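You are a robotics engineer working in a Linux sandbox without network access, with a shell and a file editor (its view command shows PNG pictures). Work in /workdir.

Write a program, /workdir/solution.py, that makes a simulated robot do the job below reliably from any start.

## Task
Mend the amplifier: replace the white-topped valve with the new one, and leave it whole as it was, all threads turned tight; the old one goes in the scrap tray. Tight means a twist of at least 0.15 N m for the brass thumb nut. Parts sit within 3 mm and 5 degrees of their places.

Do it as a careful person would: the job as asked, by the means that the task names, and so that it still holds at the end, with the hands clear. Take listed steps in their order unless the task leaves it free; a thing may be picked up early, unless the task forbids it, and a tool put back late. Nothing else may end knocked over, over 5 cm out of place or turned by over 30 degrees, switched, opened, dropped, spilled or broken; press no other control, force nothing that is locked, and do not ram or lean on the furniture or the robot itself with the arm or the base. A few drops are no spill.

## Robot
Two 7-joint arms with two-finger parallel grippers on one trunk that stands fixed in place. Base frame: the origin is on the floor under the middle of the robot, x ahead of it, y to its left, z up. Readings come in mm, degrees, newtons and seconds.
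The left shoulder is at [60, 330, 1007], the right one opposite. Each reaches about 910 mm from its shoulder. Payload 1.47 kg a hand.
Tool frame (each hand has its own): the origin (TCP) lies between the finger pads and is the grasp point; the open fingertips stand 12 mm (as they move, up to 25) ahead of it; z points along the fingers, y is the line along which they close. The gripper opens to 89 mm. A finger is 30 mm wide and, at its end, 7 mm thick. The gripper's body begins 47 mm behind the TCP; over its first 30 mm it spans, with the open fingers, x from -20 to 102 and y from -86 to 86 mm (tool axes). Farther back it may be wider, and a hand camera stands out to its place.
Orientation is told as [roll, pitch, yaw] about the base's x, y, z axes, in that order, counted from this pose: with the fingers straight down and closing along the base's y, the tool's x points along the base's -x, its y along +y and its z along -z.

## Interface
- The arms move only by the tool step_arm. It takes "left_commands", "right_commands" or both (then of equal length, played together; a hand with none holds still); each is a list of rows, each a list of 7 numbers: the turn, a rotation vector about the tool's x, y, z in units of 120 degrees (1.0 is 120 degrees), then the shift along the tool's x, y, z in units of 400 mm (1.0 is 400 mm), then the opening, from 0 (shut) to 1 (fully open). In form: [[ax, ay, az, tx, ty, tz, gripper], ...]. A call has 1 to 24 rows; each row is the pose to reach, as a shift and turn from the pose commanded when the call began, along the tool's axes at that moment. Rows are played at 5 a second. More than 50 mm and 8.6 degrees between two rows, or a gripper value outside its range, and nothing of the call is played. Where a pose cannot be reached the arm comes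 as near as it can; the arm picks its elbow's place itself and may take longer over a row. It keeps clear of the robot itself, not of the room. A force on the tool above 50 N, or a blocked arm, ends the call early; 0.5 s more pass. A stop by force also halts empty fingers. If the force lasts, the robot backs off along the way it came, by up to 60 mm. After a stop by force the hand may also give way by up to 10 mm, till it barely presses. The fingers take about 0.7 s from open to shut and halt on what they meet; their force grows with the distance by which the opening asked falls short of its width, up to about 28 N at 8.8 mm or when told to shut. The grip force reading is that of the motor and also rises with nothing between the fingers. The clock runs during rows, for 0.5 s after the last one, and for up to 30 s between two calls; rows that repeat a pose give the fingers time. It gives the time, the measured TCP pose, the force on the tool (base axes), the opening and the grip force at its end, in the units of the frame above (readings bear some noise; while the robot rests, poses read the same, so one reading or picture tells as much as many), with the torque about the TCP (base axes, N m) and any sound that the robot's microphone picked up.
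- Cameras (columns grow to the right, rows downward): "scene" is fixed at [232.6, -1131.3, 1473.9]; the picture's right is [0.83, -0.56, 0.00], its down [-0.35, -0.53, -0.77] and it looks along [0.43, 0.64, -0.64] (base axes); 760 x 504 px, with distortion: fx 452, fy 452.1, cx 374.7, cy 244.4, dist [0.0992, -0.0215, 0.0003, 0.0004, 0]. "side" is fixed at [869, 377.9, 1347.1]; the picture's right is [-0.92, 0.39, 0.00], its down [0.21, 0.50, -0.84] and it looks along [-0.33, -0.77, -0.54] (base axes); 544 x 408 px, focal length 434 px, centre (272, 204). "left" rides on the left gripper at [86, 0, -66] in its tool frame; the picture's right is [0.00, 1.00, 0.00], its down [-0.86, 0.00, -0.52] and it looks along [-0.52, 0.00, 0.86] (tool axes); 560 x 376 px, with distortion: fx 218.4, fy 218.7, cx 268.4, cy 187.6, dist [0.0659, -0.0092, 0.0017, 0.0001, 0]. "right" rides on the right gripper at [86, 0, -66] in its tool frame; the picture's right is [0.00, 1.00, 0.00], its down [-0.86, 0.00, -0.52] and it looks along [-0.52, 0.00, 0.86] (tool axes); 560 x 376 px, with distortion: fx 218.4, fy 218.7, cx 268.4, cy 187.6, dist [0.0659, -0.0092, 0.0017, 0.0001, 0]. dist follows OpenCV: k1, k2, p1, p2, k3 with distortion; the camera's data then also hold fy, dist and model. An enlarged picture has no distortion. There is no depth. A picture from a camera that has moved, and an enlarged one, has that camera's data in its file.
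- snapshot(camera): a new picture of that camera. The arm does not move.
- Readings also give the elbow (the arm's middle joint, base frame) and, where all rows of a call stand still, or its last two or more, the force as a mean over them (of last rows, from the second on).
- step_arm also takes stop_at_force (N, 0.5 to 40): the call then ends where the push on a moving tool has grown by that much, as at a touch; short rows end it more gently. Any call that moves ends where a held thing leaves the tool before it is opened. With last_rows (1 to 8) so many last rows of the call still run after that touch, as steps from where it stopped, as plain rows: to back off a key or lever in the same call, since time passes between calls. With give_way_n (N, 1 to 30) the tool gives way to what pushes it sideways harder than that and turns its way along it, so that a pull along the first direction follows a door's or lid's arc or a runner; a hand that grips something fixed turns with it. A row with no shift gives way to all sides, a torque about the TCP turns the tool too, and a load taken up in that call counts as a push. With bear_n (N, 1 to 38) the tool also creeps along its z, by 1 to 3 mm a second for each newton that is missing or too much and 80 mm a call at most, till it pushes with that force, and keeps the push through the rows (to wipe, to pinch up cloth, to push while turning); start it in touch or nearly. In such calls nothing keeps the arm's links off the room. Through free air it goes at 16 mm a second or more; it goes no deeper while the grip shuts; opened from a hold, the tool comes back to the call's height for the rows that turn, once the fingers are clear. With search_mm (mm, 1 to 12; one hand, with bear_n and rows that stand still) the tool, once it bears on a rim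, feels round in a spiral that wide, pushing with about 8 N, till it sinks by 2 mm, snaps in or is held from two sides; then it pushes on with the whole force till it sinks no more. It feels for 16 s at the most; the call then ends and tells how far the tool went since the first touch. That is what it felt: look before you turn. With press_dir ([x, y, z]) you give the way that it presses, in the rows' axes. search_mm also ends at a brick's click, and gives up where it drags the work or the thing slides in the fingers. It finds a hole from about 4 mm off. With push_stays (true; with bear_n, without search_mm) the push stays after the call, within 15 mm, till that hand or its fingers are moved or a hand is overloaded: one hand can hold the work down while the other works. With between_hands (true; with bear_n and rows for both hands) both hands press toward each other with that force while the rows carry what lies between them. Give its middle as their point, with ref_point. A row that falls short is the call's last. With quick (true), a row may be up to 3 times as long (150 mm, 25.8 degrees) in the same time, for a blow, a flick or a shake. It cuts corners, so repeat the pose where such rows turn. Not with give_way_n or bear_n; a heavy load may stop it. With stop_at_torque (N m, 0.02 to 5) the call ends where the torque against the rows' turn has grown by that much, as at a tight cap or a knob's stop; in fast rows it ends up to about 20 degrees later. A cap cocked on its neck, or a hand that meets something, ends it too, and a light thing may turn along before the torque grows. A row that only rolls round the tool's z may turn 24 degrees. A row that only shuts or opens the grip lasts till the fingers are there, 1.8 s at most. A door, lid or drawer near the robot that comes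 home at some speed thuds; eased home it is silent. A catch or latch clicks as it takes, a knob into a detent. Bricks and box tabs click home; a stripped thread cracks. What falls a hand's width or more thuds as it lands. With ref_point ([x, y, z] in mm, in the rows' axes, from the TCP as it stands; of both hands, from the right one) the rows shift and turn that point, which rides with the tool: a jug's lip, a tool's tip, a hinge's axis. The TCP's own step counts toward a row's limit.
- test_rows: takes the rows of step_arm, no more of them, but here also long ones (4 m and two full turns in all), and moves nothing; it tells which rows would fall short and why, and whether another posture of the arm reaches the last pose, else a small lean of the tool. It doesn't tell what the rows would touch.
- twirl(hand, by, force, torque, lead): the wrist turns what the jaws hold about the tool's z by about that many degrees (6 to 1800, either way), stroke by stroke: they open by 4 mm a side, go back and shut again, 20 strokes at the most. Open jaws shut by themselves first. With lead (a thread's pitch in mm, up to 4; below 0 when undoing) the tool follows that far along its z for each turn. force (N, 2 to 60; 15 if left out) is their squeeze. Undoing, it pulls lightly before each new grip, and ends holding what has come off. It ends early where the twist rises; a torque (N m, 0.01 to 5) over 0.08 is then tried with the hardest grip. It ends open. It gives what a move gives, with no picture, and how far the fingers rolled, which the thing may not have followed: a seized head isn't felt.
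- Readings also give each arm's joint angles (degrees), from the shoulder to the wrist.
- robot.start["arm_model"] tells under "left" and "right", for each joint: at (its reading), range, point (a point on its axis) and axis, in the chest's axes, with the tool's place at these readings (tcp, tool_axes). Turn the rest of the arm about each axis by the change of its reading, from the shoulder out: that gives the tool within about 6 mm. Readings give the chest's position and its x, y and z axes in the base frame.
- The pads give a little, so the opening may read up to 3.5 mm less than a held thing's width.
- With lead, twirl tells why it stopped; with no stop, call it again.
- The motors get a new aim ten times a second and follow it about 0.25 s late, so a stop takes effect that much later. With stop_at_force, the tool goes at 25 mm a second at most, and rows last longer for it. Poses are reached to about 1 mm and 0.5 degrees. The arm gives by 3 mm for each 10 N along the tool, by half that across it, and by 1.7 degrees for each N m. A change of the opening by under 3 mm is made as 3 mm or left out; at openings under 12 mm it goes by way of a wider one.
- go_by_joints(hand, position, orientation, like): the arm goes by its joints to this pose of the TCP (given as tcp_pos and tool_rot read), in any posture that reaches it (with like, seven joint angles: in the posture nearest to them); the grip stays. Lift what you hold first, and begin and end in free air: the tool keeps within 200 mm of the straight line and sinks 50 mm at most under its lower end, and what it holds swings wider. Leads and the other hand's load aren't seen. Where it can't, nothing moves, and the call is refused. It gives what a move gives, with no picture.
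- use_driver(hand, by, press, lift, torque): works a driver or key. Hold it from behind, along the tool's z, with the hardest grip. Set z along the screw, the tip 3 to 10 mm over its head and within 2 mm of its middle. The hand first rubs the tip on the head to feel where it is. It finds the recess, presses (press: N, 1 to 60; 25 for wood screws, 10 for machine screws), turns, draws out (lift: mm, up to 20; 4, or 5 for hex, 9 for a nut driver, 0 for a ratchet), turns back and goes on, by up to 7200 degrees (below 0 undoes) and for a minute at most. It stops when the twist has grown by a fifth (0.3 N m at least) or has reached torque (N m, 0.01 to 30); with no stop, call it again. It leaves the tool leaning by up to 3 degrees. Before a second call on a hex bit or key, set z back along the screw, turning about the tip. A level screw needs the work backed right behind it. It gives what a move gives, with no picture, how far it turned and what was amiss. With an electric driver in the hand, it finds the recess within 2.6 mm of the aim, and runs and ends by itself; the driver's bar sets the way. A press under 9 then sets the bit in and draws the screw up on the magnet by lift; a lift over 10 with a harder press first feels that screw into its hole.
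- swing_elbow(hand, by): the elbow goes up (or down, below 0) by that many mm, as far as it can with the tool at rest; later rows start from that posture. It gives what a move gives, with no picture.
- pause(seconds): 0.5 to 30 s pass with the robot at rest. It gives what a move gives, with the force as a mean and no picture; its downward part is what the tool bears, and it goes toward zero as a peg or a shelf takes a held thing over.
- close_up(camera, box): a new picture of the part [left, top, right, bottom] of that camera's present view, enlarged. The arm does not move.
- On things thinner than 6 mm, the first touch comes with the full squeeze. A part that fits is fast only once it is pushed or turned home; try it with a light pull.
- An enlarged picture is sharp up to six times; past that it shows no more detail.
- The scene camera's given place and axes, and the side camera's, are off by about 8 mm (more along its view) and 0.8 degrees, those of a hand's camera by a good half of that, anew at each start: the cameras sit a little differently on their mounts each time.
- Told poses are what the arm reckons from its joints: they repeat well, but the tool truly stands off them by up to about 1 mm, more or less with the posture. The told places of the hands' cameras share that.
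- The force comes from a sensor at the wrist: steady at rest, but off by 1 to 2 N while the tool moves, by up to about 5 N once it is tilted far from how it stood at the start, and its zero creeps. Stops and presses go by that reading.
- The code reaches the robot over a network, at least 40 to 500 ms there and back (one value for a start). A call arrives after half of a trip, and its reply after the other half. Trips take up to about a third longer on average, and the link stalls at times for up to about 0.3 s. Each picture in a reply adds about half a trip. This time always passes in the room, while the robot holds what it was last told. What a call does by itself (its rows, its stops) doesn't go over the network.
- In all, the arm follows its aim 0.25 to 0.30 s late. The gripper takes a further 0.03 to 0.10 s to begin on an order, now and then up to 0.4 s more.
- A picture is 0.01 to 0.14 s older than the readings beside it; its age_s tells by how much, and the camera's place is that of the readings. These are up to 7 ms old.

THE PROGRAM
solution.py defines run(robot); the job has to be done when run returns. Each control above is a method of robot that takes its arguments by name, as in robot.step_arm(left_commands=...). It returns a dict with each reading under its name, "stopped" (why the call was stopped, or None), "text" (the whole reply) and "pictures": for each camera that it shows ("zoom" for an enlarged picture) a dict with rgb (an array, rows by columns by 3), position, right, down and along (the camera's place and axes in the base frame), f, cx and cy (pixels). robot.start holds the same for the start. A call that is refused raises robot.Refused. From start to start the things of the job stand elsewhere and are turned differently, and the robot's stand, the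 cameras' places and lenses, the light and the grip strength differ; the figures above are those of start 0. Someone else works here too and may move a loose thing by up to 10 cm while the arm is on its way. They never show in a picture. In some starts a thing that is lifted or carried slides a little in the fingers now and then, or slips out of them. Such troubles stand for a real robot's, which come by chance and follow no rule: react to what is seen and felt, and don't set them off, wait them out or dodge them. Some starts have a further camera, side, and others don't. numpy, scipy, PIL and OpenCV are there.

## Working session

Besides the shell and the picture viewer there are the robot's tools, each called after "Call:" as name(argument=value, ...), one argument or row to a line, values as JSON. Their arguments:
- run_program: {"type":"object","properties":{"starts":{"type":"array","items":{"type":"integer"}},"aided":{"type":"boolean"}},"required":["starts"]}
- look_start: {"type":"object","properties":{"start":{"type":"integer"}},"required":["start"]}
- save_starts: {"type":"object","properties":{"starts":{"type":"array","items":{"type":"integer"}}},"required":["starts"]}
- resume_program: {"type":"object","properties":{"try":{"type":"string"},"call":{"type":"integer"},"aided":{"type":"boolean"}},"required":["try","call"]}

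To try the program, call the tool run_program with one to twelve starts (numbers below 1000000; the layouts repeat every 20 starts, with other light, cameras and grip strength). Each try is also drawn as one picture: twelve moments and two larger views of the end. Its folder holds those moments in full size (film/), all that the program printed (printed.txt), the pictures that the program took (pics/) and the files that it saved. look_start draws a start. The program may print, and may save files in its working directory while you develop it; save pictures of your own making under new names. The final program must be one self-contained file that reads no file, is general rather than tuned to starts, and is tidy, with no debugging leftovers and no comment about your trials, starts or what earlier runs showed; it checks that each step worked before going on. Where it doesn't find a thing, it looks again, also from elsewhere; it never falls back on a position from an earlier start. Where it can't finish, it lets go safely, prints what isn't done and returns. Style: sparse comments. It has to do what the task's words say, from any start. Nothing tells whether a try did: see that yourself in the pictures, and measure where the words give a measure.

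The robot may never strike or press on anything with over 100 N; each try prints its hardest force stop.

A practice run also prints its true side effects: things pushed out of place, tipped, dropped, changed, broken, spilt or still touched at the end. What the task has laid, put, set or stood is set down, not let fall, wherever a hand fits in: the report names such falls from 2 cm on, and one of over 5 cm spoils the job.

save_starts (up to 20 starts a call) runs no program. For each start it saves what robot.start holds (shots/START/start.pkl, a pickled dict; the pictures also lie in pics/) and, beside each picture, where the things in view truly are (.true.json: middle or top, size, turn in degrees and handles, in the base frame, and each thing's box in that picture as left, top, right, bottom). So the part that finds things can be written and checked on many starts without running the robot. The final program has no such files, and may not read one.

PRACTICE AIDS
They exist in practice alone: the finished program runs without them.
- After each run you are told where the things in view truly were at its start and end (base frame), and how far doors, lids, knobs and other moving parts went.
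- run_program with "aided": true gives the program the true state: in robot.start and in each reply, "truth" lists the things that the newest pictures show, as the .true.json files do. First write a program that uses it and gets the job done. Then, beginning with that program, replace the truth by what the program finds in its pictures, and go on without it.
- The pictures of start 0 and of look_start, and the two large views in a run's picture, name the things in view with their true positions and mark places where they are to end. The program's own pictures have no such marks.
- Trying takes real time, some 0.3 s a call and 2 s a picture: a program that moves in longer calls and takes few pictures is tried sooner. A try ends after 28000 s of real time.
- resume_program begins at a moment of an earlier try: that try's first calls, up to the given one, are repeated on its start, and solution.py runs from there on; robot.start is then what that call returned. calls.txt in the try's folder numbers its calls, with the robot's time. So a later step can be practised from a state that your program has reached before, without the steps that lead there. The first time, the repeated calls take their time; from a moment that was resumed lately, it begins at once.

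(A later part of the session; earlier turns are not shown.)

```bash
cd /workdir && ls && ls src dev && wc -l src/* && cat src/10_* src/20_* src/30_*
```

```text
__pycache__
dev
pics
runs
shots
solution.py
src
start0
dev:
a.png
b.png
base.py
build.sh
cal.pkl
cal0.pkl
ed.py
kin0.py
lay2.pkl
layout.py
layouts.pkl
lib.py
logs.py
m_left_0.png
m_left_1.png
m_right_0.png
m_right_1.png
m_scene_0.png
m_scene_1.png
main.py
mk_fits.py
mk_lay.py
mock.py
mont.py
opt.py
opt_x.py
rec.py
sb.sh
sheet.py
summ.py
t_cal.py
t_cal2.py
t_cal3.py
t_col.py
t_geo.py
t_geo0.py
t_geo2.py
t_geo3.py
t_get.py
t_held.py
t_ik.py
t_inhand.py
t_moved.py
t_path.py
t_q.py
t_rows.py
t_seek.py
t_show.py
t_spots.py
t_sup.py
t_v.py
x_collect.py
x_drop.py
x_ins.py

src:
10_geometry.py
20_arm.py
30_view.py
32_edges.py
40_things.py
50_hand.py
60_workshop.py
70_repair.py
90_main.py
  121 src/10_geometry.py
   99 src/20_arm.py
  141 src/30_view.py
  148 src/32_edges.py
  268 src/40_things.py
  218 src/50_hand.py
  291 src/60_workshop.py
  285 src/70_repair.py
   11 src/90_main.py
 1582 total
"""Replace the white-topped valve of a valve amplifier. Lengths are in mm, angles in degrees."""
import collections
import copy
import functools
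import itertools

import cv2
import numpy as np
from scipy.spatial.transform import Rotation

X, Y, Z = np.eye(3)
BENCH = 740.0
JAWS = 88.8
NOTHING = np.zeros((0, 4))


class Setback(Exception):
    """A step did not work."""


# ---------------------------------------------------------------- poses (4 x 4, often stacked)

def unit(v):
    return v / np.maximum(np.linalg.norm(v, axis=-1, keepdims=True), 1e-9)


def shift(v):
    v = np.asarray(v, float)
    T = np.tile(np.eye(4), v.shape[:-1] + (1, 1))
    T[..., :3, 3] = v
    return T


def turn(rotvec):
    v = np.asarray(rotvec, float)
    T = np.tile(np.eye(4), v.shape[:-1] + (1, 1))
    T[..., :3, :3] = Rotation.from_rotvec(v.reshape(-1, 3), degrees=True).as_matrix().reshape(v.shape + (3,))
    return T


def about(axis, angle):
    return turn(np.multiply.outer(np.asarray(angle, float), axis))


def up(height):
    return shift(np.multiply.outer(np.asarray(height, float), Z))


def flat(x, y, z, yaw=0.0):
    return shift(np.stack(np.broadcast_arrays(x, y, z), -1)) @ about(Z, yaw)


def inv(T):
    return np.linalg.inv(T)


def pos(T):
    return T[..., :3, 3]


def apply(T, points):
    return np.asarray(points, float) @ np.swapaxes(T[..., :3, :3], -1, -2) + pos(T)[..., None, :]


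def rotvec(T):
    return Rotation.from_matrix(T[:3, :3]).as_rotvec(degrees=True)


def azimuth(v):
    return np.degrees(np.arctan2(v[..., 1], v[..., 0]))


def yaw_of(T):
    return azimuth(T[..., :3, 0])


def slant(T):
    return np.degrees(np.arccos(np.clip(T[..., 2, 2], -1, 1)))


def wrap(angle):
    return (angle + 180) % 360 - 180


def gap(A, B):
    return np.linalg.norm(pos(A) - pos(B), axis=-1)


def swing(A, B):
    return np.linalg.norm(rotvec(inv(A) @ B))


def between(A, B, shares):
    shares = np.asarray(shares, float)[:, None]
    return shift(shares * (pos(B) - pos(A))) @ A @ turn(shares * rotvec(inv(A) @ B))


def back(T, distance):
    """A tool pose drawn back along the fingers."""
    return T @ up(-np.asarray(distance, float))


def ring(radius, height, angles):
    a = np.radians(angles)
    return np.stack(np.broadcast_arrays(radius * np.cos(a), radius * np.sin(a), height), -1)


def grid(*axes):
    return [a.ravel() for a in np.meshgrid(*axes, indexing="ij")]


def lattice(xs, ys, zs):
    return np.stack(grid(xs, ys, zs), -1).astype(float)


def circle(step):
    return np.arange(-180., 180, step)


DOWN = about(Y, 180)


# ---------------------------------------------------------------- the arms

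def tip_reach(opening):
    return np.sqrt(55 ** 2 - (opening / 2 - 9) ** 2) - 29.8


def hand_balls(opening):
    """Balls (x, y, z, radius) that cover fingers, gripper and camera, in the tool frame."""
    tip = tip_reach(opening)
    balls = [(0, 0, -125, 60), (0, 0, -180, 58), (86, 0, -74, 27), (62, 0, -115, 25)]
    for side in (-1, 1):
        balls += [(0, side * 24, -84, 32), (0, side * (opening / 4 + 31), tip / 2 - 76, 19)]
        for back, out, r in ((3.5, 3.5, 3.5), (13, 4.5, 4.5), (23, 6, 6), (33, 8, 8), (45, 14, 11), (59, 23, 13)):
            balls += [(x * (17 - r), side * (opening / 2 + out), tip - back, r) for x in (-1, 0, 1)]
    return np.array(balls)


def placed(T, balls):
    centres = apply(T, balls[:, :3])
    return np.concatenate([centres, np.broadcast_to(balls[:, 3:], centres.shape[:-1] + (1,))], -1)


def clearance(balls, prisms):
    """Least distance from balls to prisms: (x, y, yaw, half length, half width, corner radius, top)."""
    least = np.full(balls.shape[:-1], 1000.0)
    for x, y, yaw, hx, hy, r, top in prisms:
        c, s = np.cos(np.radians(yaw)), np.sin(np.radians(yaw))
        dx, dy = balls[..., 0] - x, balls[..., 1] - y
        side = np.hypot(np.maximum(abs(c * dx + s * dy) - hx, 0), np.maximum(abs(c * dy - s * dx) - hy, 0)) - r
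        least = np.minimum(least, np.hypot(np.maximum(side, 0), np.maximum(balls[..., 2] - top, 0)))
    return (least - balls[..., 3]).min(-1)


def headroom(balls):
    return (balls[..., 2] - balls[..., 3]).min(-1) - BENCH


class Chain:
    """Kinematics of one arm; solved with the elbow in the arm's upright plane."""

    def __init__(self, model, chest):
        self.limits = np.array(model["range"], float)
        self.points = np.array(model["point"]) + chest
        self.axes = unit(np.array(model["axis"]))
        self.tool = shift(np.array(model["tcp"]) + chest)
        self.tool[:3, :3] = Rotation.from_matrix(np.array(model["tool_axes"]).T).as_matrix()
        links = self.links(-np.array(model["at"]))
        self.points = np.array([apply(T, [p])[0] for T, p in zip(links, self.points)])
        self.axes = np.round([T[:3, :3] @ a for T, a in zip(links, self.axes)])
        self.tool = links[-1] @ self.tool
        self.shoulder = self.points[0]

    def links(self, q):
        T, out = np.eye(4), []
        for i in range(7):
            T = T @ shift(self.points[i]) @ about(self.axes[i], q[..., i]) @ shift(-self.points[i])
            out.append(T)
        return out

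    def place(self, q):
        """The tool's pose, and balls that cover forearm and wrist."""
        links = self.links(q)
        elbow, wrist, knuckle = (apply(links[i], self.points[i:i + 1]) for i in (3, 5, 6))
        centres = np.concatenate([elbow + k * (wrist - elbow) for k in (0, .3, .6, 1)] + [knuckle], -2)
        radii = np.broadcast_to(np.array([[85], [70], [75], [80], [62.]]), centres.shape[:-1] + (1,))
        return links[-1] @ self.tool, np.concatenate([centres, radii], -1)

    def solve(self, T):
        """Joint angles for stacked poses, and a cost of each posture (infinite if out of reach)."""
        upper, fore = self.points[3] - self.shoulder, self.points[5] - self.points[3]
        offset = pos(self.tool) - self.points[5]
        a, b = np.linalg.norm(upper), np.linalg.norm(fore)
        z, p = T[..., :3, 2], pos(T) - self.shoulder
        hinge = unit(np.cross(z, np.cross(np.cross(Z, p - offset[2] * z), z)))
        for _ in range(14):
            wrist = p - offset[2] * z - offset[0] * np.cross(hinge, z)
            out, far = unit(wrist * [1, 1, 0]), np.linalg.norm(wrist, axis=-1)
            bend = np.arccos(np.clip((far ** 2 - a * a - b * b) / (2 * a * b), -1, 1))
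            lift = np.arccos(wrist[..., 2] / far) - np.arctan2(b * np.sin(bend), a + b * np.cos(bend))
            pitch = (lift + bend - np.arctan2(fore[0], fore[2]))[..., None]
            forearm, normal = out * np.sin(pitch) + Z * np.cos(pitch), np.cross(Z, out)
            step = np.cross(z, forearm)
            miss = np.sum(hinge * forearm, -1)
            step = unit(step * np.sign(np.sum(step * hinge, -1, keepdims=True)))
            used, hinge = hinge, unit(hinge + .6 * step * np.minimum(1, 30 * abs(miss))[..., None])

        def angle(u, v, axis):
            return np.arctan2(np.sum(np.cross(u, v) * axis, -1), np.sum(u * v, -1))

        q2 = lift - np.arctan2(upper[0], upper[2])
        q = np.degrees(np.stack([np.arctan2(out[..., 1], out[..., 0]), q2, 0 * q2, pitch[..., 0] - q2,
                                 angle(normal, used, forearm), angle(forearm, z, used),
                                 angle(used, -T[..., :3, 1], z)], -1)) * self.axes.sum(-1)
        room = np.minimum(q - self.limits[:, 0], self.limits[:, 1] - q).min(-1)
        fine = (far < a + b - 5) & (far > 230) & (abs(miss) < .01) & (room > 22) & (q[..., 1] > -65)
        cost = (np.maximum(far - (a + b - 45), 0) / 25) ** 2 + (q[..., 6] / 150) ** 4 + (q[..., 4] / 90) ** 2
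        return q, np.where(fine, cost + np.exp(-(q[..., 5] / 15) ** 2), np.inf)

# ---------------------------------------------------------------- pictures

CAMERA = shift([86.2, 0, -65.8]) @ about(Y, -31.15) @ about(Z, 90)


def ramp(value, low, high):
    return np.clip((value - low) / (high - low), 0, 1)


def sample(image, uv):
    flat_uv = uv.reshape(-1, 2).astype(np.float32)
    padded = np.resize(flat_uv, (-(-len(flat_uv) // 1024), 1024, 2))
    values = cv2.remap(image, padded, None, cv2.INTER_LINEAR, borderMode=cv2.BORDER_REPLICATE)
    return values.reshape(-1, *image.shape[2:])[:len(flat_uv)].reshape(uv.shape[:-1] + image.shape[2:])


def hidden(points, eye, balls):
    """Which points lie behind one of the balls."""
    rays, centres = points - eye, balls[:, :3] - eye
    along = unit(rays) @ centres.T
    return ((np.sum(centres ** 2, -1) - along ** 2 < balls[:, 3] ** 2) & (along > 0)
            & (along < np.linalg.norm(rays, axis=-1, keepdims=True))).any(-1)


class View:
    """A picture with its camera; a hand's camera is corrected by what is known of its mount."""

    def __init__(self, picture, hand=None):
        self.rgb = picture["rgb"]
        self.size = np.array(self.rgb.shape[1::-1])
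        self.focal = np.array([picture["f"], picture.get("fy", picture["f"])])
        self.centre = np.array([picture["cx"], picture["cy"]])
        self.dist = picture.get("dist", np.zeros(5))
        self.told = shift(picture["position"])
        self.told[:3, :3] = Rotation.from_matrix(
            np.array([picture["right"], picture["down"], picture["along"]]).T).as_matrix()
        self.hand, self.blurred, self.blockers = hand, {}, NOTHING
        self.clear = np.zeros(self.rgb.shape[:2], np.uint8)
        self.clear[2:-2, 2:-2] = 1
        if hand:
            hand.offsets.append(pos(hand.pose) - pos(self.told @ inv(CAMERA)))
            self.bias = np.mean(hand.offsets, 0)
            self.blockers = placed(self.tool, hand.load)
            self.hide_fingers(self.tool, hand.opening, 1 if hand.calibrated else 4)

    @property
    def tool(self):
        return shift(self.bias) @ self.told @ inv(CAMERA)

    @property
    def pose(self):
        return self.tool @ self.hand.camera if self.hand else self.told

    def pixels(self, points):
        T = self.pose
        p = (points - pos(T)) @ T[:3, :3]
        x, y = np.moveaxis(p[..., :2] / np.maximum(p[..., 2:], 1e-3), -1, 0)
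        k1, k2, p1, p2, k3 = self.dist
        r = np.minimum(x * x + y * y, 3)
        bent = [x * k + 2 * p1 * x * y + p2 * (r + 2 * x * x), y * k + p1 * (r + 2 * y * y) + 2 * p2 * x * y]
        return np.clip(self.centre + self.focal * np.stack(bent, -1), -9999, 9999)

    def hide_fingers(self, tool, opening, spare=1):
        tip = tip_reach(opening)
        parts = [[(x, y, z) for x in (-40, 25) for y in (-70, 70) for z in (-47, -60)]]
        for side in (-1, 1):
            parts.append([(x * (16 + spare), side * (opening / 2 + out), tip - depth) for x in (-1, 1) for depth, out in
                          ((-spare, -spare), (-spare, 6 + spare), (45, -spare), (45, 14 + spare))])
            parts.append([(x * 15, side * y, z) for x in (-1, 1) for y, z in
                          ((opening / 2 + 2, tip - 45), (opening / 2 + 28, tip - 48), (15, -60), (65, -60))])
        for part in parts:
            uv = self.pixels(apply(tool, part))
            cv2.fillConvexPoly(self.clear, cv2.convexHull(uv.astype(np.int32)), 0)

    def sees(self, points):
        return (sample(self.clear, self.pixels(points)) > 0) & ~hidden(points, pos(self.pose), self.blockers)

    def smooth(self, width):
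        return cv2.GaussianBlur(self.rgb.astype(np.float32), (0, 0), width)

    def lifted(self, width):
        """The smoothed picture with its shadows lifted, to find edges in."""
        width = round(width, 1)
        if width not in self.blurred:
            self.blurred = {width: 18 * np.sqrt(self.smooth(width) + 4)}
        return self.blurred[width]

    def colours(self):
        """Maps of how much each pixel is of a kind, judged against the grey-blue of the bench."""
        small = self.smooth(3)[::6, ::6].reshape(-1, 3) + 4
        small = small[small.mean(1) >= np.percentile(small.mean(1), 45)]
        blueness = small[:, 2] / small[:, 0]
        bench = np.median(small[blueness >= np.percentile(blueness, 80)], 0)
        log = np.log((self.smooth(.8) + 10) / (bench + 6))
        red, yellow, light = log[..., 0] - log[..., 1], log[..., 1] - log[..., 2], log.mean(-1)
        return {
            "red": ramp(red, .2, .45) * ramp(red - yellow, 0, .2),
            "brass": ramp(yellow, .35, .65) * ramp(yellow - red, 0, .2),
            "wood": ramp(yellow, .12, .22) * ramp(yellow, .8, .6) * ramp(red, .45, .3) * ramp(light, -.45, -.15),
            "blue": ramp(yellow, -.1, -.3),
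            "dark": ramp(light, -.35, -.75),
            "paper": ramp(light, .1, .3) * ramp(abs(yellow), .22, .15),
            "bench": ramp(abs(red + yellow), .17, .09) * ramp(light, -.55, -.3) * ramp(light, .4, .25),
        }


def overhead(views, kind, x, y, z, grow=0):
    """The share of the views in which each place of a level grid is of this kind."""
    points = np.stack(np.broadcast_arrays(x, y, z), -1)
    total, count = 0, .01
    for view in views:
        seen = view.sees(points)
        values = sample(view.colours[kind], view.pixels(points)) * seen
        total = total + cv2.dilate(values, np.ones((2 * grow + 1,) * 2)) * seen
        count = count + seen
    return (total / np.maximum(count, min(len(views), 1.5))).astype(np.float32)


def around(point, radius):
    return point[0] - radius, point[0] + radius, point[1] - radius, point[1] + radius


def seek(views, patches, yaws, area=(50, 1150, -1100, 900), step=5, avoid=()):
    """The level pose at which patches of (kind, places, weight, slack) fit best, and the score of that."""
    x, y = np.meshgrid(np.arange(area[0], area[1], step), np.arange(area[2], area[3], step), indexing="ij")
    scores, layers = np.zeros((len(yaws),) + x.shape, np.float32), {}
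    pad = int(max(np.linalg.norm(places[:, :2], axis=1).max() for _, places, _, _ in patches) / step) + 2
    for kind, places, weight, slack in patches:
        for place, cells in zip(places, np.swapaxes(apply(about(Z, yaws), places), 0, 1)):
            key = kind, place[2], slack
            if key not in layers:
                layers[key] = np.pad(overhead(views, kind, x, y, BENCH + place[2], int(slack / step + .5)), pad)
            for score, (i, j) in zip(scores, np.round(cells[:, :2] / step).astype(int) + pad):
                score += weight / len(places) * layers[key][i:i + x.shape[0], j:j + x.shape[1]]
    scores[:, clearance(np.stack([x, y, 0 * x, 0 * x], -1)[..., None, :], avoid) <= 0] = -9
    k, i, j = np.unravel_index(scores.argmax(), scores.shape)
    return flat(x[i, j], y[i, j], BENCH, yaws[k]), scores.max() / sum(max(p[2], 0) for p in patches)
```

```bash
cd /workdir && cat src/32_* src/40_*
```

```text
# ---------------------------------------------------------------- fitting outlines to pictures
# An outline has a row per point: place (3), direction (3), and +1 or -1 if its inside is lighter or darker.

def arc(x, y, z, radius, light=0, angles=np.arange(0, 360, 15)):
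    return np.c_[ring(radius, z, angles) + [x, y, 0], ring(1, 0, np.add(angles, 90)), np.full(len(angles), light)]


def stroke(a, b, light=0, spacing=5):
    a, b = np.array(a, float), np.array(b, float)
    count = int(np.linalg.norm(b - a) / spacing) + 2
    points = np.linspace(a, b, count + 2)[1:-1]
    return np.c_[points, np.tile(unit(b - a), (count, 1)), np.full(count, light)]


def flanks(eye, radius, z0, z1, light=0, spacing=2):
    """The two edges of an upright cylinder, seen from eye."""
    half = np.degrees(np.arccos(min(radius / max(np.hypot(*eye[:2]), 1e-6), 1)))
    low, high = (ring(radius, z, azimuth(eye) + np.array([half, -half])) for z in (z0, z1))
    return np.vstack([stroke(low[0], high[0], light, spacing), stroke(high[1], low[1], light, spacing)])


def rim(eye, z, radius, side=0, light=0):
    """The near (side 0) or far (side 180) half of a cylinder's rim."""
    return arc(0, 0, z, radius, light, azimuth(eye) + side + np.arange(-72, 73, 8.))


def dome(eye, z, radius):
    ray = eye - z * Z
    across = unit(np.cross(ray, X + .01 * Y))
    axes = np.array([across, np.cross(unit(ray), across), unit(ray)])
    sine = radius / np.linalg.norm(ray)
    rows = arc(0, 0, radius * sine, radius * np.sqrt(1 - sine ** 2), 0, np.arange(0, 360, 8.))
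    rows = np.c_[rows[:, :3] @ axes + z * Z, rows[:, 3:6] @ axes, rows[:, 6]]
    return rows[rows[:, 2] > z - 3]


def frame(x0, x1, y0, y1, z, light=0, spacing=5):
    corners = [(x0, y0, z), (x1, y0, z), (x1, y1, z), (x0, y1, z)]
    return np.vstack([stroke(a, b, light, spacing) for a, b in zip(corners, corners[1:] + corners[:1])])


class Trace:
    """An outline as one picture should show it."""

    def __init__(self, view, outline, T):
        rows = outline(apply(inv(T), [pos(view.pose)])[0])
        rows = rows[view.sees(apply(T, rows[:, :3]))]
        self.view, self.points, self.light = view, rows[:, :3], rows[:, 6]
        along = unit(view.pixels(apply(T, rows[:, :3] + .1 * rows[:, 3:6])) - self.pixels(T))
        self.normal = along[:, ::-1] * [1, -1]
        self.scale = view.focal[0] / ((apply(T, self.points) - pos(view.pose)) @ view.pose[:3, 2])

    def pixels(self, T):
        return self.view.pixels(apply(T, self.points))

    def strength(self, uv, image, width):
        slope = sample(image, uv + width * self.normal) - sample(image, uv - width * self.normal)
        return np.where(self.light, np.maximum(self.light * slope.mean(-1), 0), np.sqrt((slope ** 2).mean(-1)))

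    def score(self, T, blur):
        """How well stacked poses lie on edges that are about blur mm wide."""
        width = max(blur * np.median(self.scale) / 2, .8)
        return np.tanh(self.strength(self.pixels(T), self.view.lifted(width), width) / 14).mean(-1)

    def match(self, T, reach):
        """Finds the edge across each point, within reach mm."""
        uv, steps = self.pixels(T), np.linspace(-1, 1, 33)[:, None]
        width = max(.15 * np.median(self.scale), .9)
        offsets = steps * np.maximum(reach * self.scale, 2)
        s = self.strength(uv + offsets[..., None] * self.normal, self.view.lifted(width), width)
        peak = (s[1:-1] >= s[:-2]) & (s[1:-1] > s[2:])
        k, i = (np.sqrt(s[1:-1]) * peak * (1 - .6 * steps[1:-1] ** 2)).argmax(0) + 1, np.arange(len(uv))
        a, b, c = s[k - 1, i], s[k, i], s[k + 1, i]
        found = offsets[k, i] + (offsets[1] - offsets[0]) * (c - a) / np.maximum(4 * b - 2 * a - 2 * c, 1e-6)
        self.weight = peak[k - 1, i] * np.clip((b - 3) / 8, 0, 1)
        self.found = uv + np.where(self.weight > 0, found, 0)[:, None] * self.normal

    def misses(self, T):
        return np.sum((self.pixels(T) - self.found) * self.normal, -1) / self.scale

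    def support(self, T, tolerance=.6):
        return np.sum(self.weight * (abs(self.misses(T)) < tolerance)) / max(len(self.points), 1)


def solve_pose(traces, place, p, spread, noise):
    """Robust fit of the numbers that place() turns into a pose; spread is how far each is likely to be off 0."""
    def misses(p):
        T = place(p)
        return np.concatenate([t.misses(T) for t in traces])

    trust = np.concatenate([t.weight for t in traces])
    for _ in range(4):
        r = misses(p)
        J = np.array([misses(p + d) - r for d in np.eye(len(p)) * .01]).T * 100
        step = np.zeros(len(p))
        for _ in range(5):
            w = trust / (1 + ((r + J @ step) / noise) ** 2) ** 2 / (4 * noise) ** 2
            step = -np.linalg.solve(J.T * w @ J + np.diag(spread ** -2.), J.T * w @ r + p / spread ** 2)
        p = p + step
    return p


def scan(views, outline, T, shifts, turns, blur):
    """The best few of these shifts and turns of T, given in its own axes, each with its score."""
    found = []
    for base in T @ turns:
        poses = shift(shifts @ T[:3, :3].T) @ base
        traces = [trace for trace in (Trace(view, outline, base) for view in views) if len(trace.points) > 8]
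        if traces:
            scores = sum(trace.score(poses, blur) for trace in traces) / len(views)
            found.append((poses[scores.argmax()], scores.max()))
    return sorted(found, key=lambda fit: -fit[1])[:3]


def best(fits, default=None):
    return max(fits, key=lambda fit: fit[1], default=(default, 0))


def span(reach, step):
    return step * np.arange(-int(reach / step), int(reach / step) + 1)


def refine(view, outline, T, spread, reaches=(2, 1.2, .8)):
    """Fits T by those shifts and turns whose spread is not 0; gives it with the share of edges met."""
    spread = np.array(spread, float)
    free = np.eye(6)[spread > 0]

    def place(p):
        return T @ shift((p @ free)[:3]) @ turn((p @ free)[3:])

    p = np.zeros(len(free))
    for reach in reaches:
        trace = Trace(view, outline, place(p))
        if len(trace.points) <= 8:
            return T, 0
        trace.match(place(p), reach)
        p = solve_pose([trace], place, p, free @ spread, reach / 2.5)
    return place(p), trace.support(place(p))


def locate(view, outline, T, spread):
    """Searches for an outline within the spread (three shifts, three turns) of T, in its own axes."""
    step = max(max(spread[:3]) / 8, .8)
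    angle = np.degrees(1.5 * step / np.linalg.norm(outline(500 * Z)[:, :3], axis=1).max())
    spans = [span(reach, size) for reach, size in zip(spread, [step] * 3 + [angle] * 3)]
    guesses = scan([view], outline, T, lattice(*spans[:3]), turn(lattice(*spans[3:])), step)
    return best((refine(view, outline, guess, spread, (max(2 * step, 2), 2, 1.2, .8)) for guess, _ in guesses), T)


# ---------------------------------------------------------------- the things
# Patches are (kind, places, weight, slack), placed from a thing's middle and from the bench.

def grip(lean, height, depth, roll=0):
    """A tool pose that closes across a thing's z axis at a height, the tips reaching depth past that place."""
    return up(height) @ about(Y, -np.asarray(lean)) @ about(Z, np.add(roll, 180)) @ DOWN @ up(np.add(depth, -24.6))


class Thing:
    """Its pose is kept relative to a parent: another thing, a hand, or None for the room."""
    resting = np.eye(4)
    least_support, viewing = .6, 170
    IN_HAND = np.eye(4)[None]

    def __init__(self, name):
        self.name, self.parent, self.offset, self.sure = name, None, None, False

    @property
    def pose(self):
        return self.offset if self.parent is None else self.parent.pose @ self.offset

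    def put(self, pose, parent=None):
        self.parent, self.offset = parent, pose if parent is None else inv(parent.pose) @ pose

    def mount(self, parent, home):
        self.parent, self.offset, self.home, self.sure = parent, home, home.copy(), True

    def box(self, x, y, half_x, half_y, radius, top):
        x, y, top = apply(self.pose, [[x, y, top]])[0]
        return x, y, yaw_of(self.pose), half_x, half_y, radius, top

    def prisms(self):
        return [(x, y, 0, 0, 0, r, z + r) for x, y, z, r in placed(self.pose, self.balls)]

    def extent(self, margin):
        points = apply(self.pose, self.outline(500 * Z)[:, :3])
        return (points[:, None] + ring(margin, 0, circle(45))).reshape(-1, 3)

    def spread(self, reach):
        return reach, reach, 0, 0, 0, min(reach, 12)

    def fit(self, view, reach):
        return locate(view, self.outline, self.pose, self.spread(reach))

    def shuns(self, other):
        """Whether it cannot lie where the other stands."""
        return not (isinstance(self, Holder) or isinstance(other, Holder)) or isinstance(other, (Amplifier, Tray))

    def guesses(self, spot):
        return [spot @ self.resting]

    def layings(self, spots, costs):
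        """Poses in which it is let go to rest on these spots, and their costs."""
        return spots @ self.resting, costs

    def settled(self, laying):
        return laying


class Amplifier(Thing):
    """Its x points to the front panel, its y along the row of valves."""
    turns = circle(4)
    least_support = .42
    patches = [("brass", lattice([40], [-82, 82], [160]), 1.5, 8),
               ("blue", lattice([-50], [-18, 24], [82]), 1, 8),
               ("dark", lattice([40], [-60, -36, -12, 12], [145]), .5, 0),
               ("dark", lattice([-48], [-115, -80, 80, 110], [95]), .7, 0),
               ("red", lattice([85], [-120, -60, 0, 50], [30]), .7, 5),
               ("red", lattice([-48, 40], [-110, 0, 110], [30]), -.5, 0),
               ("wood", lattice([-48, 40], [-110, 0, 110], [30]), -1, 0)]

    def outline(self, eye):
        return np.vstack([arc(-49.8, y, 102.4, 12.2, 1) for y in (-18, 24)]
                         + [arc(40, y, 96.5, r, light) for y in (-127.8, 127.8) for r, light in ((4.55, -1), (10.2, 1))]
                         + [frame(-70.45, -28.5, -133.9, -50.3, 115.1, 0, 14), frame(-65.1, -28.4, 60.1, 131.7, 105.5, 0, 14)])

    def spread(self, reach):
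        return reach, reach, 0, 0, 0, reach / 2

    def fit(self, view, reach):
        """One picture tells less than the four that placed it, so only a clear move counts."""
        pose, support = super().fit(view, reach)
        return self.pose if gap(pose, self.pose) < 3 and swing(pose, self.pose) < 1.5 else pose, support

    def prisms(self):
        return [self.box(*box) for box in (
            (0, 0, 86, 151, 0, 53), (95, 88, 10, 34, 0, 43), (-49, -95, 38, 44, 0, 118), (-45, 94, 33, 38, 0, 112),
            (-50, 3, 0, 21, 15, 105), (40, -128, 0, 0, 11, 98), (40, 128, 0, 0, 11, 98),
            (40, -82, 0, 0, 5.5, 161), (40, 82, 0, 0, 5.5, 161))]


class Socket(Thing):
    """Its origin is the middle of the valve that it takes."""
    least_support = .4

    def outline(self, eye):
        return np.vstack([rim(eye, -36, 17, 0, 1), arc(0, 0, -36, 4.45, -1, np.arange(45, 320, 20))]
                         + [arc(*ring(8.73, -36, angle), 1.28, -1, circle(60)) for angle in circle(45) + 22.5])

    def spread(self, reach):
        return 4, 4, 0, 0, 0, 0

    def prisms(self):
        return [self.box(0, 0, 0, 0, 17, -36)]


class Leaflet(Thing):
    turns = circle(4)
    patches = [("paper", np.vstack([lattice([90 - .7 * z], ys, [z]) for z in (10, 120, 250)]), weight, slack)
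               for ys, weight, slack in (([-200, -100, 0, 100, 200], 1, 5), ([-235, 235], -.7, 0))]
    patches += [("paper", lattice([120], [-180, -90, 0, 90, 180], [0]), -.5, 0)]

    def prisms(self):
        return [self.box(-5 - .35 * z, 0, 105 - .35 * z, 220, 15, z + 45) for z in range(0, 265, 45)]


class Tray(Thing):
    turns, viewing, least_support = np.arange(0, 180, 6.), 220, .5
    patches = [("red", lattice([-45, 0, 45], [-58, -20, 20, 58], [20]), 1, 0),
               ("red", lattice([-68, 68], [-50, 0, 50], [20]), -.3, 0),
               ("red", lattice([-35, 35], [-83, 83], [20]), -.2, 0)]

    def outline(self, eye):
        rows = np.vstack([frame(-55, 55, -70, 70, 30, 0, 8), frame(-52, 52, -67, 67, 30, 0, 8)])
        return rows[(abs(rows[:, 0]) < 45) | (abs(rows[:, 1]) < 60)]

    def prisms(self):
        return ([self.box(x, 0, 0, 68, 3, 31) for x in (-53.5, 53.5)]
                + [self.box(0, y, 53, 0, 3, 31) for y in (-68.5, 68.5)] + [self.box(0, 0, 55, 70, 0, 4)])

    def beds(self):
        """Where a valve can lie in it, and what each place costs."""
        x, y, yaw = grid([-14, 0, 14], [-8, 0, 8], circle(15))
        beds = flat(x, y, 4, yaw)
        slack = ([36, 51] - abs(apply(beds, [[-35, 0, 0], [35, 0, 0]])[..., :2])).min((1, 2))
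        return beds[slack > 7], 6 * np.exp(-slack[slack > 7] / 8)


class Holder(Thing):
    turns = np.arange(0, 90, 10.)
    patches = [("wood", np.vstack([ring(25, 12, circle(90)), ring(38, 12, circle(90) + 45)]), 1, 0),
               ("wood", ring(62, 12, circle(30)), -1.5, 0),
               ("bench", ring(62, 12, circle(30)), .5, 0)]

    def outline(self, eye):
        return np.vstack([arc(0, 0, 24, 11.4, -1), arc(0, 0, 24, 24.07), frame(-35, 35, -35, 35, 7.4)])

    def prisms(self):
        return [self.box(0, 0, 35, 35, 0, 8), self.box(0, 0, 0, 0, 24.5, 24)]


class Nut(Thing):
    """Its origin is the middle of its underside."""
    width, gape = 23.4, 34
    least_support, viewing, height = .6, 150, 0
    turns, headings = np.zeros(1), circle(45)
    balls = np.array([[0, 0, 6.5, 12.5]])
    patches = [("bench", ring(5, 9, circle(90)), -1, 0),
               ("brass", ring(6, 11, circle(90)), .6, 0),
               ("bench", ring(30, 6, circle(45)), 1, 0)]

    def outline(self, eye):
        return np.vstack([arc(0, 0, 13, 3.3, -1), rim(eye, 13, 11.5), rim(eye, 13, 11.5, 180), rim(eye, 3.4, 11.5)])

    def spread(self, reach):
        return reach, reach, 0, 0, 0, 0

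    def prisms(self):
        return [self.box(0, 0, 0, 0, 12, 13)]

    def places(self):
        return self.pose @ about(Z, circle(15))

    def grips(self):
        lean = np.array([0, 4, 8, 12, 20.])
        a = np.radians(lean)
        return grip(lean, 8, (6.1 - 15 * np.sin(a)) / np.cos(a)), lean / 4


class Bar(Thing):
    """Its origin is the middle of its top, its y runs along it."""
    width, gape = 39, 58
    resting, viewing = up(12), 190
    turns, headings = np.arange(0, 180, 5.), circle(15)
    balls = np.array([[x, y, -6, 11] for x in (-11, 11) for y in np.linspace(-89, 89, 9)])
    patches = [("bench", lattice([-11, 11], [-88, -60, -12, 12, 60, 88], [12]), -1, 0),
               ("dark", lattice([-11, 11], [-88, -60, -12, 12, 60, 88], [12]), .5, 0),
               ("bench", np.vstack([lattice([-38, 38], [-70, 0, 70], [6]), lattice([0], [-115, 115], [6])]), 1, 0)]

    def outline(self, eye):
        return np.vstack([frame(-19.5, 19.5, -98, 98, 0)] + [arc(0, y, 0, 9) for y in (-36, 36)]
                         + [arc(0, y, 0, 3.5, 0, circle(30)) for y in (-82, 82)])

    def prisms(self):
        return [self.box(0, 0, 19.5, 98, 0, 0)]

    def places(self):
        return self.pose[None]

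    def grips(self):
        spin, lean, roll = grid([90, -90], [0, 10, 20], [0, 180])
        return about(Z, spin) @ grip(lean, 0, 10.5 - .22 * lean, roll), lean / 4


class Valve(Thing):
    """Its z runs from the pins to the dome; once it is keyed, its x points through the red stripe."""
    width, gape = 29.5, 43
    keyed = propped = False
    resting = up(15.3) @ about(Y, 91.3)
    turns, headings = circle(15), circle(30)
    balls = np.array([[0, 0, z, r] for z, r in ((-39, 11), (-26, 18), (-8, 15), (6, 15), (20, 15), (34.6, 15))])
    patches = [("bench", lattice([-26, -13, 0, 13, 26, 39], [-6, 6], [16]), -1, 0),
               ("dark", lattice([-26, 39], [-6, 6], [16]), 1, 3),
               ("red", lattice([-26], [-6, 6], [20]), .4, 0),
               ("bench", np.vstack([lattice([-30, 0, 30], [-38, 38], [16]), lattice([-70, 70], [0], [16])]), 1, 0)]

    @property
    def upright(self):
        return slant(self.pose) < 45

    def outline(self, eye):
        rows = np.vstack([flanks(eye, 15.95, -35, -16, 0, 1.5), flanks(eye, 14.46, -12, 33, 0, 3),
                          rim(eye, -35.75, 15.95), rim(eye, -15.8, 15.95)])
        rows = rows[~hidden(rows[:, :3], eye, self.balls[2:] - [0, 0, 0, .8])]
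        return np.vstack([rows, rim(eye, 24.3, 14.46), dome(eye, 34.6, 14.5)])

    def spread(self, reach):
        if self.upright:
            return reach, reach, 0, 1, 1, 0
        return 5 * self.propped, reach, reach, 1.5 * reach, 4 * self.propped, 0

    def places(self):
        return self.pose @ about(Z, circle(15) if self.upright and not self.keyed else [0])

    def grips(self):
        if self.keyed:
            spin, lean = grid(circle(6), [0, 8, 16, 24, 32, 42])
            return about(Z, spin) @ grip(lean, 24, 16 - lean / 6), lean / 6 + (abs(spin) > 56)
        if self.upright:
            lean, roll = grid([0, 10, 20, 30, -10, -20, -30], [0])
            return grip(lean, 24, 16 - abs(lean) / 6, roll), abs(lean) / 15
        lean, height, roll = grid([35, 45, 55, 65, 78, 90, 110, 130], [-27, 4, 16, 26], [0, 180])
        a = np.radians(lean)
        return grip(lean, height, (12 - 15 * abs(np.cos(a))) / np.sin(a), roll), abs(height - 4) / 20 + 20 / lean

    def guesses(self, spot):
        return spot @ about(Z, [0, 180]) @ self.resting

    def layings(self, spots, costs):
        tilts = np.array([91.3, 78, 70, 62])
        poses = spots[:, None] @ shift([-35.75, 0, 0]) @ about(Y, tilts) @ shift([-15.95, 0, 35.75])
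        return poses.reshape(-1, 4, 4), np.add.outer(costs, (91.3 - tilts) / 12).ravel()

    def settled(self, laying):
        return laying @ shift([15.95, 0, -35.75]) @ about(Y, -slant(laying)) @ shift([35.75, 0, 0]) @ self.resting

    def stripe(self, view):
        """The angle from its x at which the red stripe shows, or None."""
        angles = azimuth(apply(inv(self.pose), [pos(view.pose)])[0]) + np.arange(-76, 76, .5)
        points = apply(self.pose, ring(15.95, np.arange(-32, -18.)[:, None], angles))
        rgb = np.log(sample(view.smooth(1), view.pixels(points)) + 8)
        red = np.median((rgb[..., 0] - rgb[..., 1]) * view.sees(points), 0)
        band = np.flatnonzero(red > (red.max() + np.median(red)) / 2)
        if red.max() - np.median(red) > .4 and 20 < len(band) <= np.ptp(band) + 1 < 46 and 0 < band[0] < len(red) - 46:
            return wrap(angles[band].mean())
        return None
```

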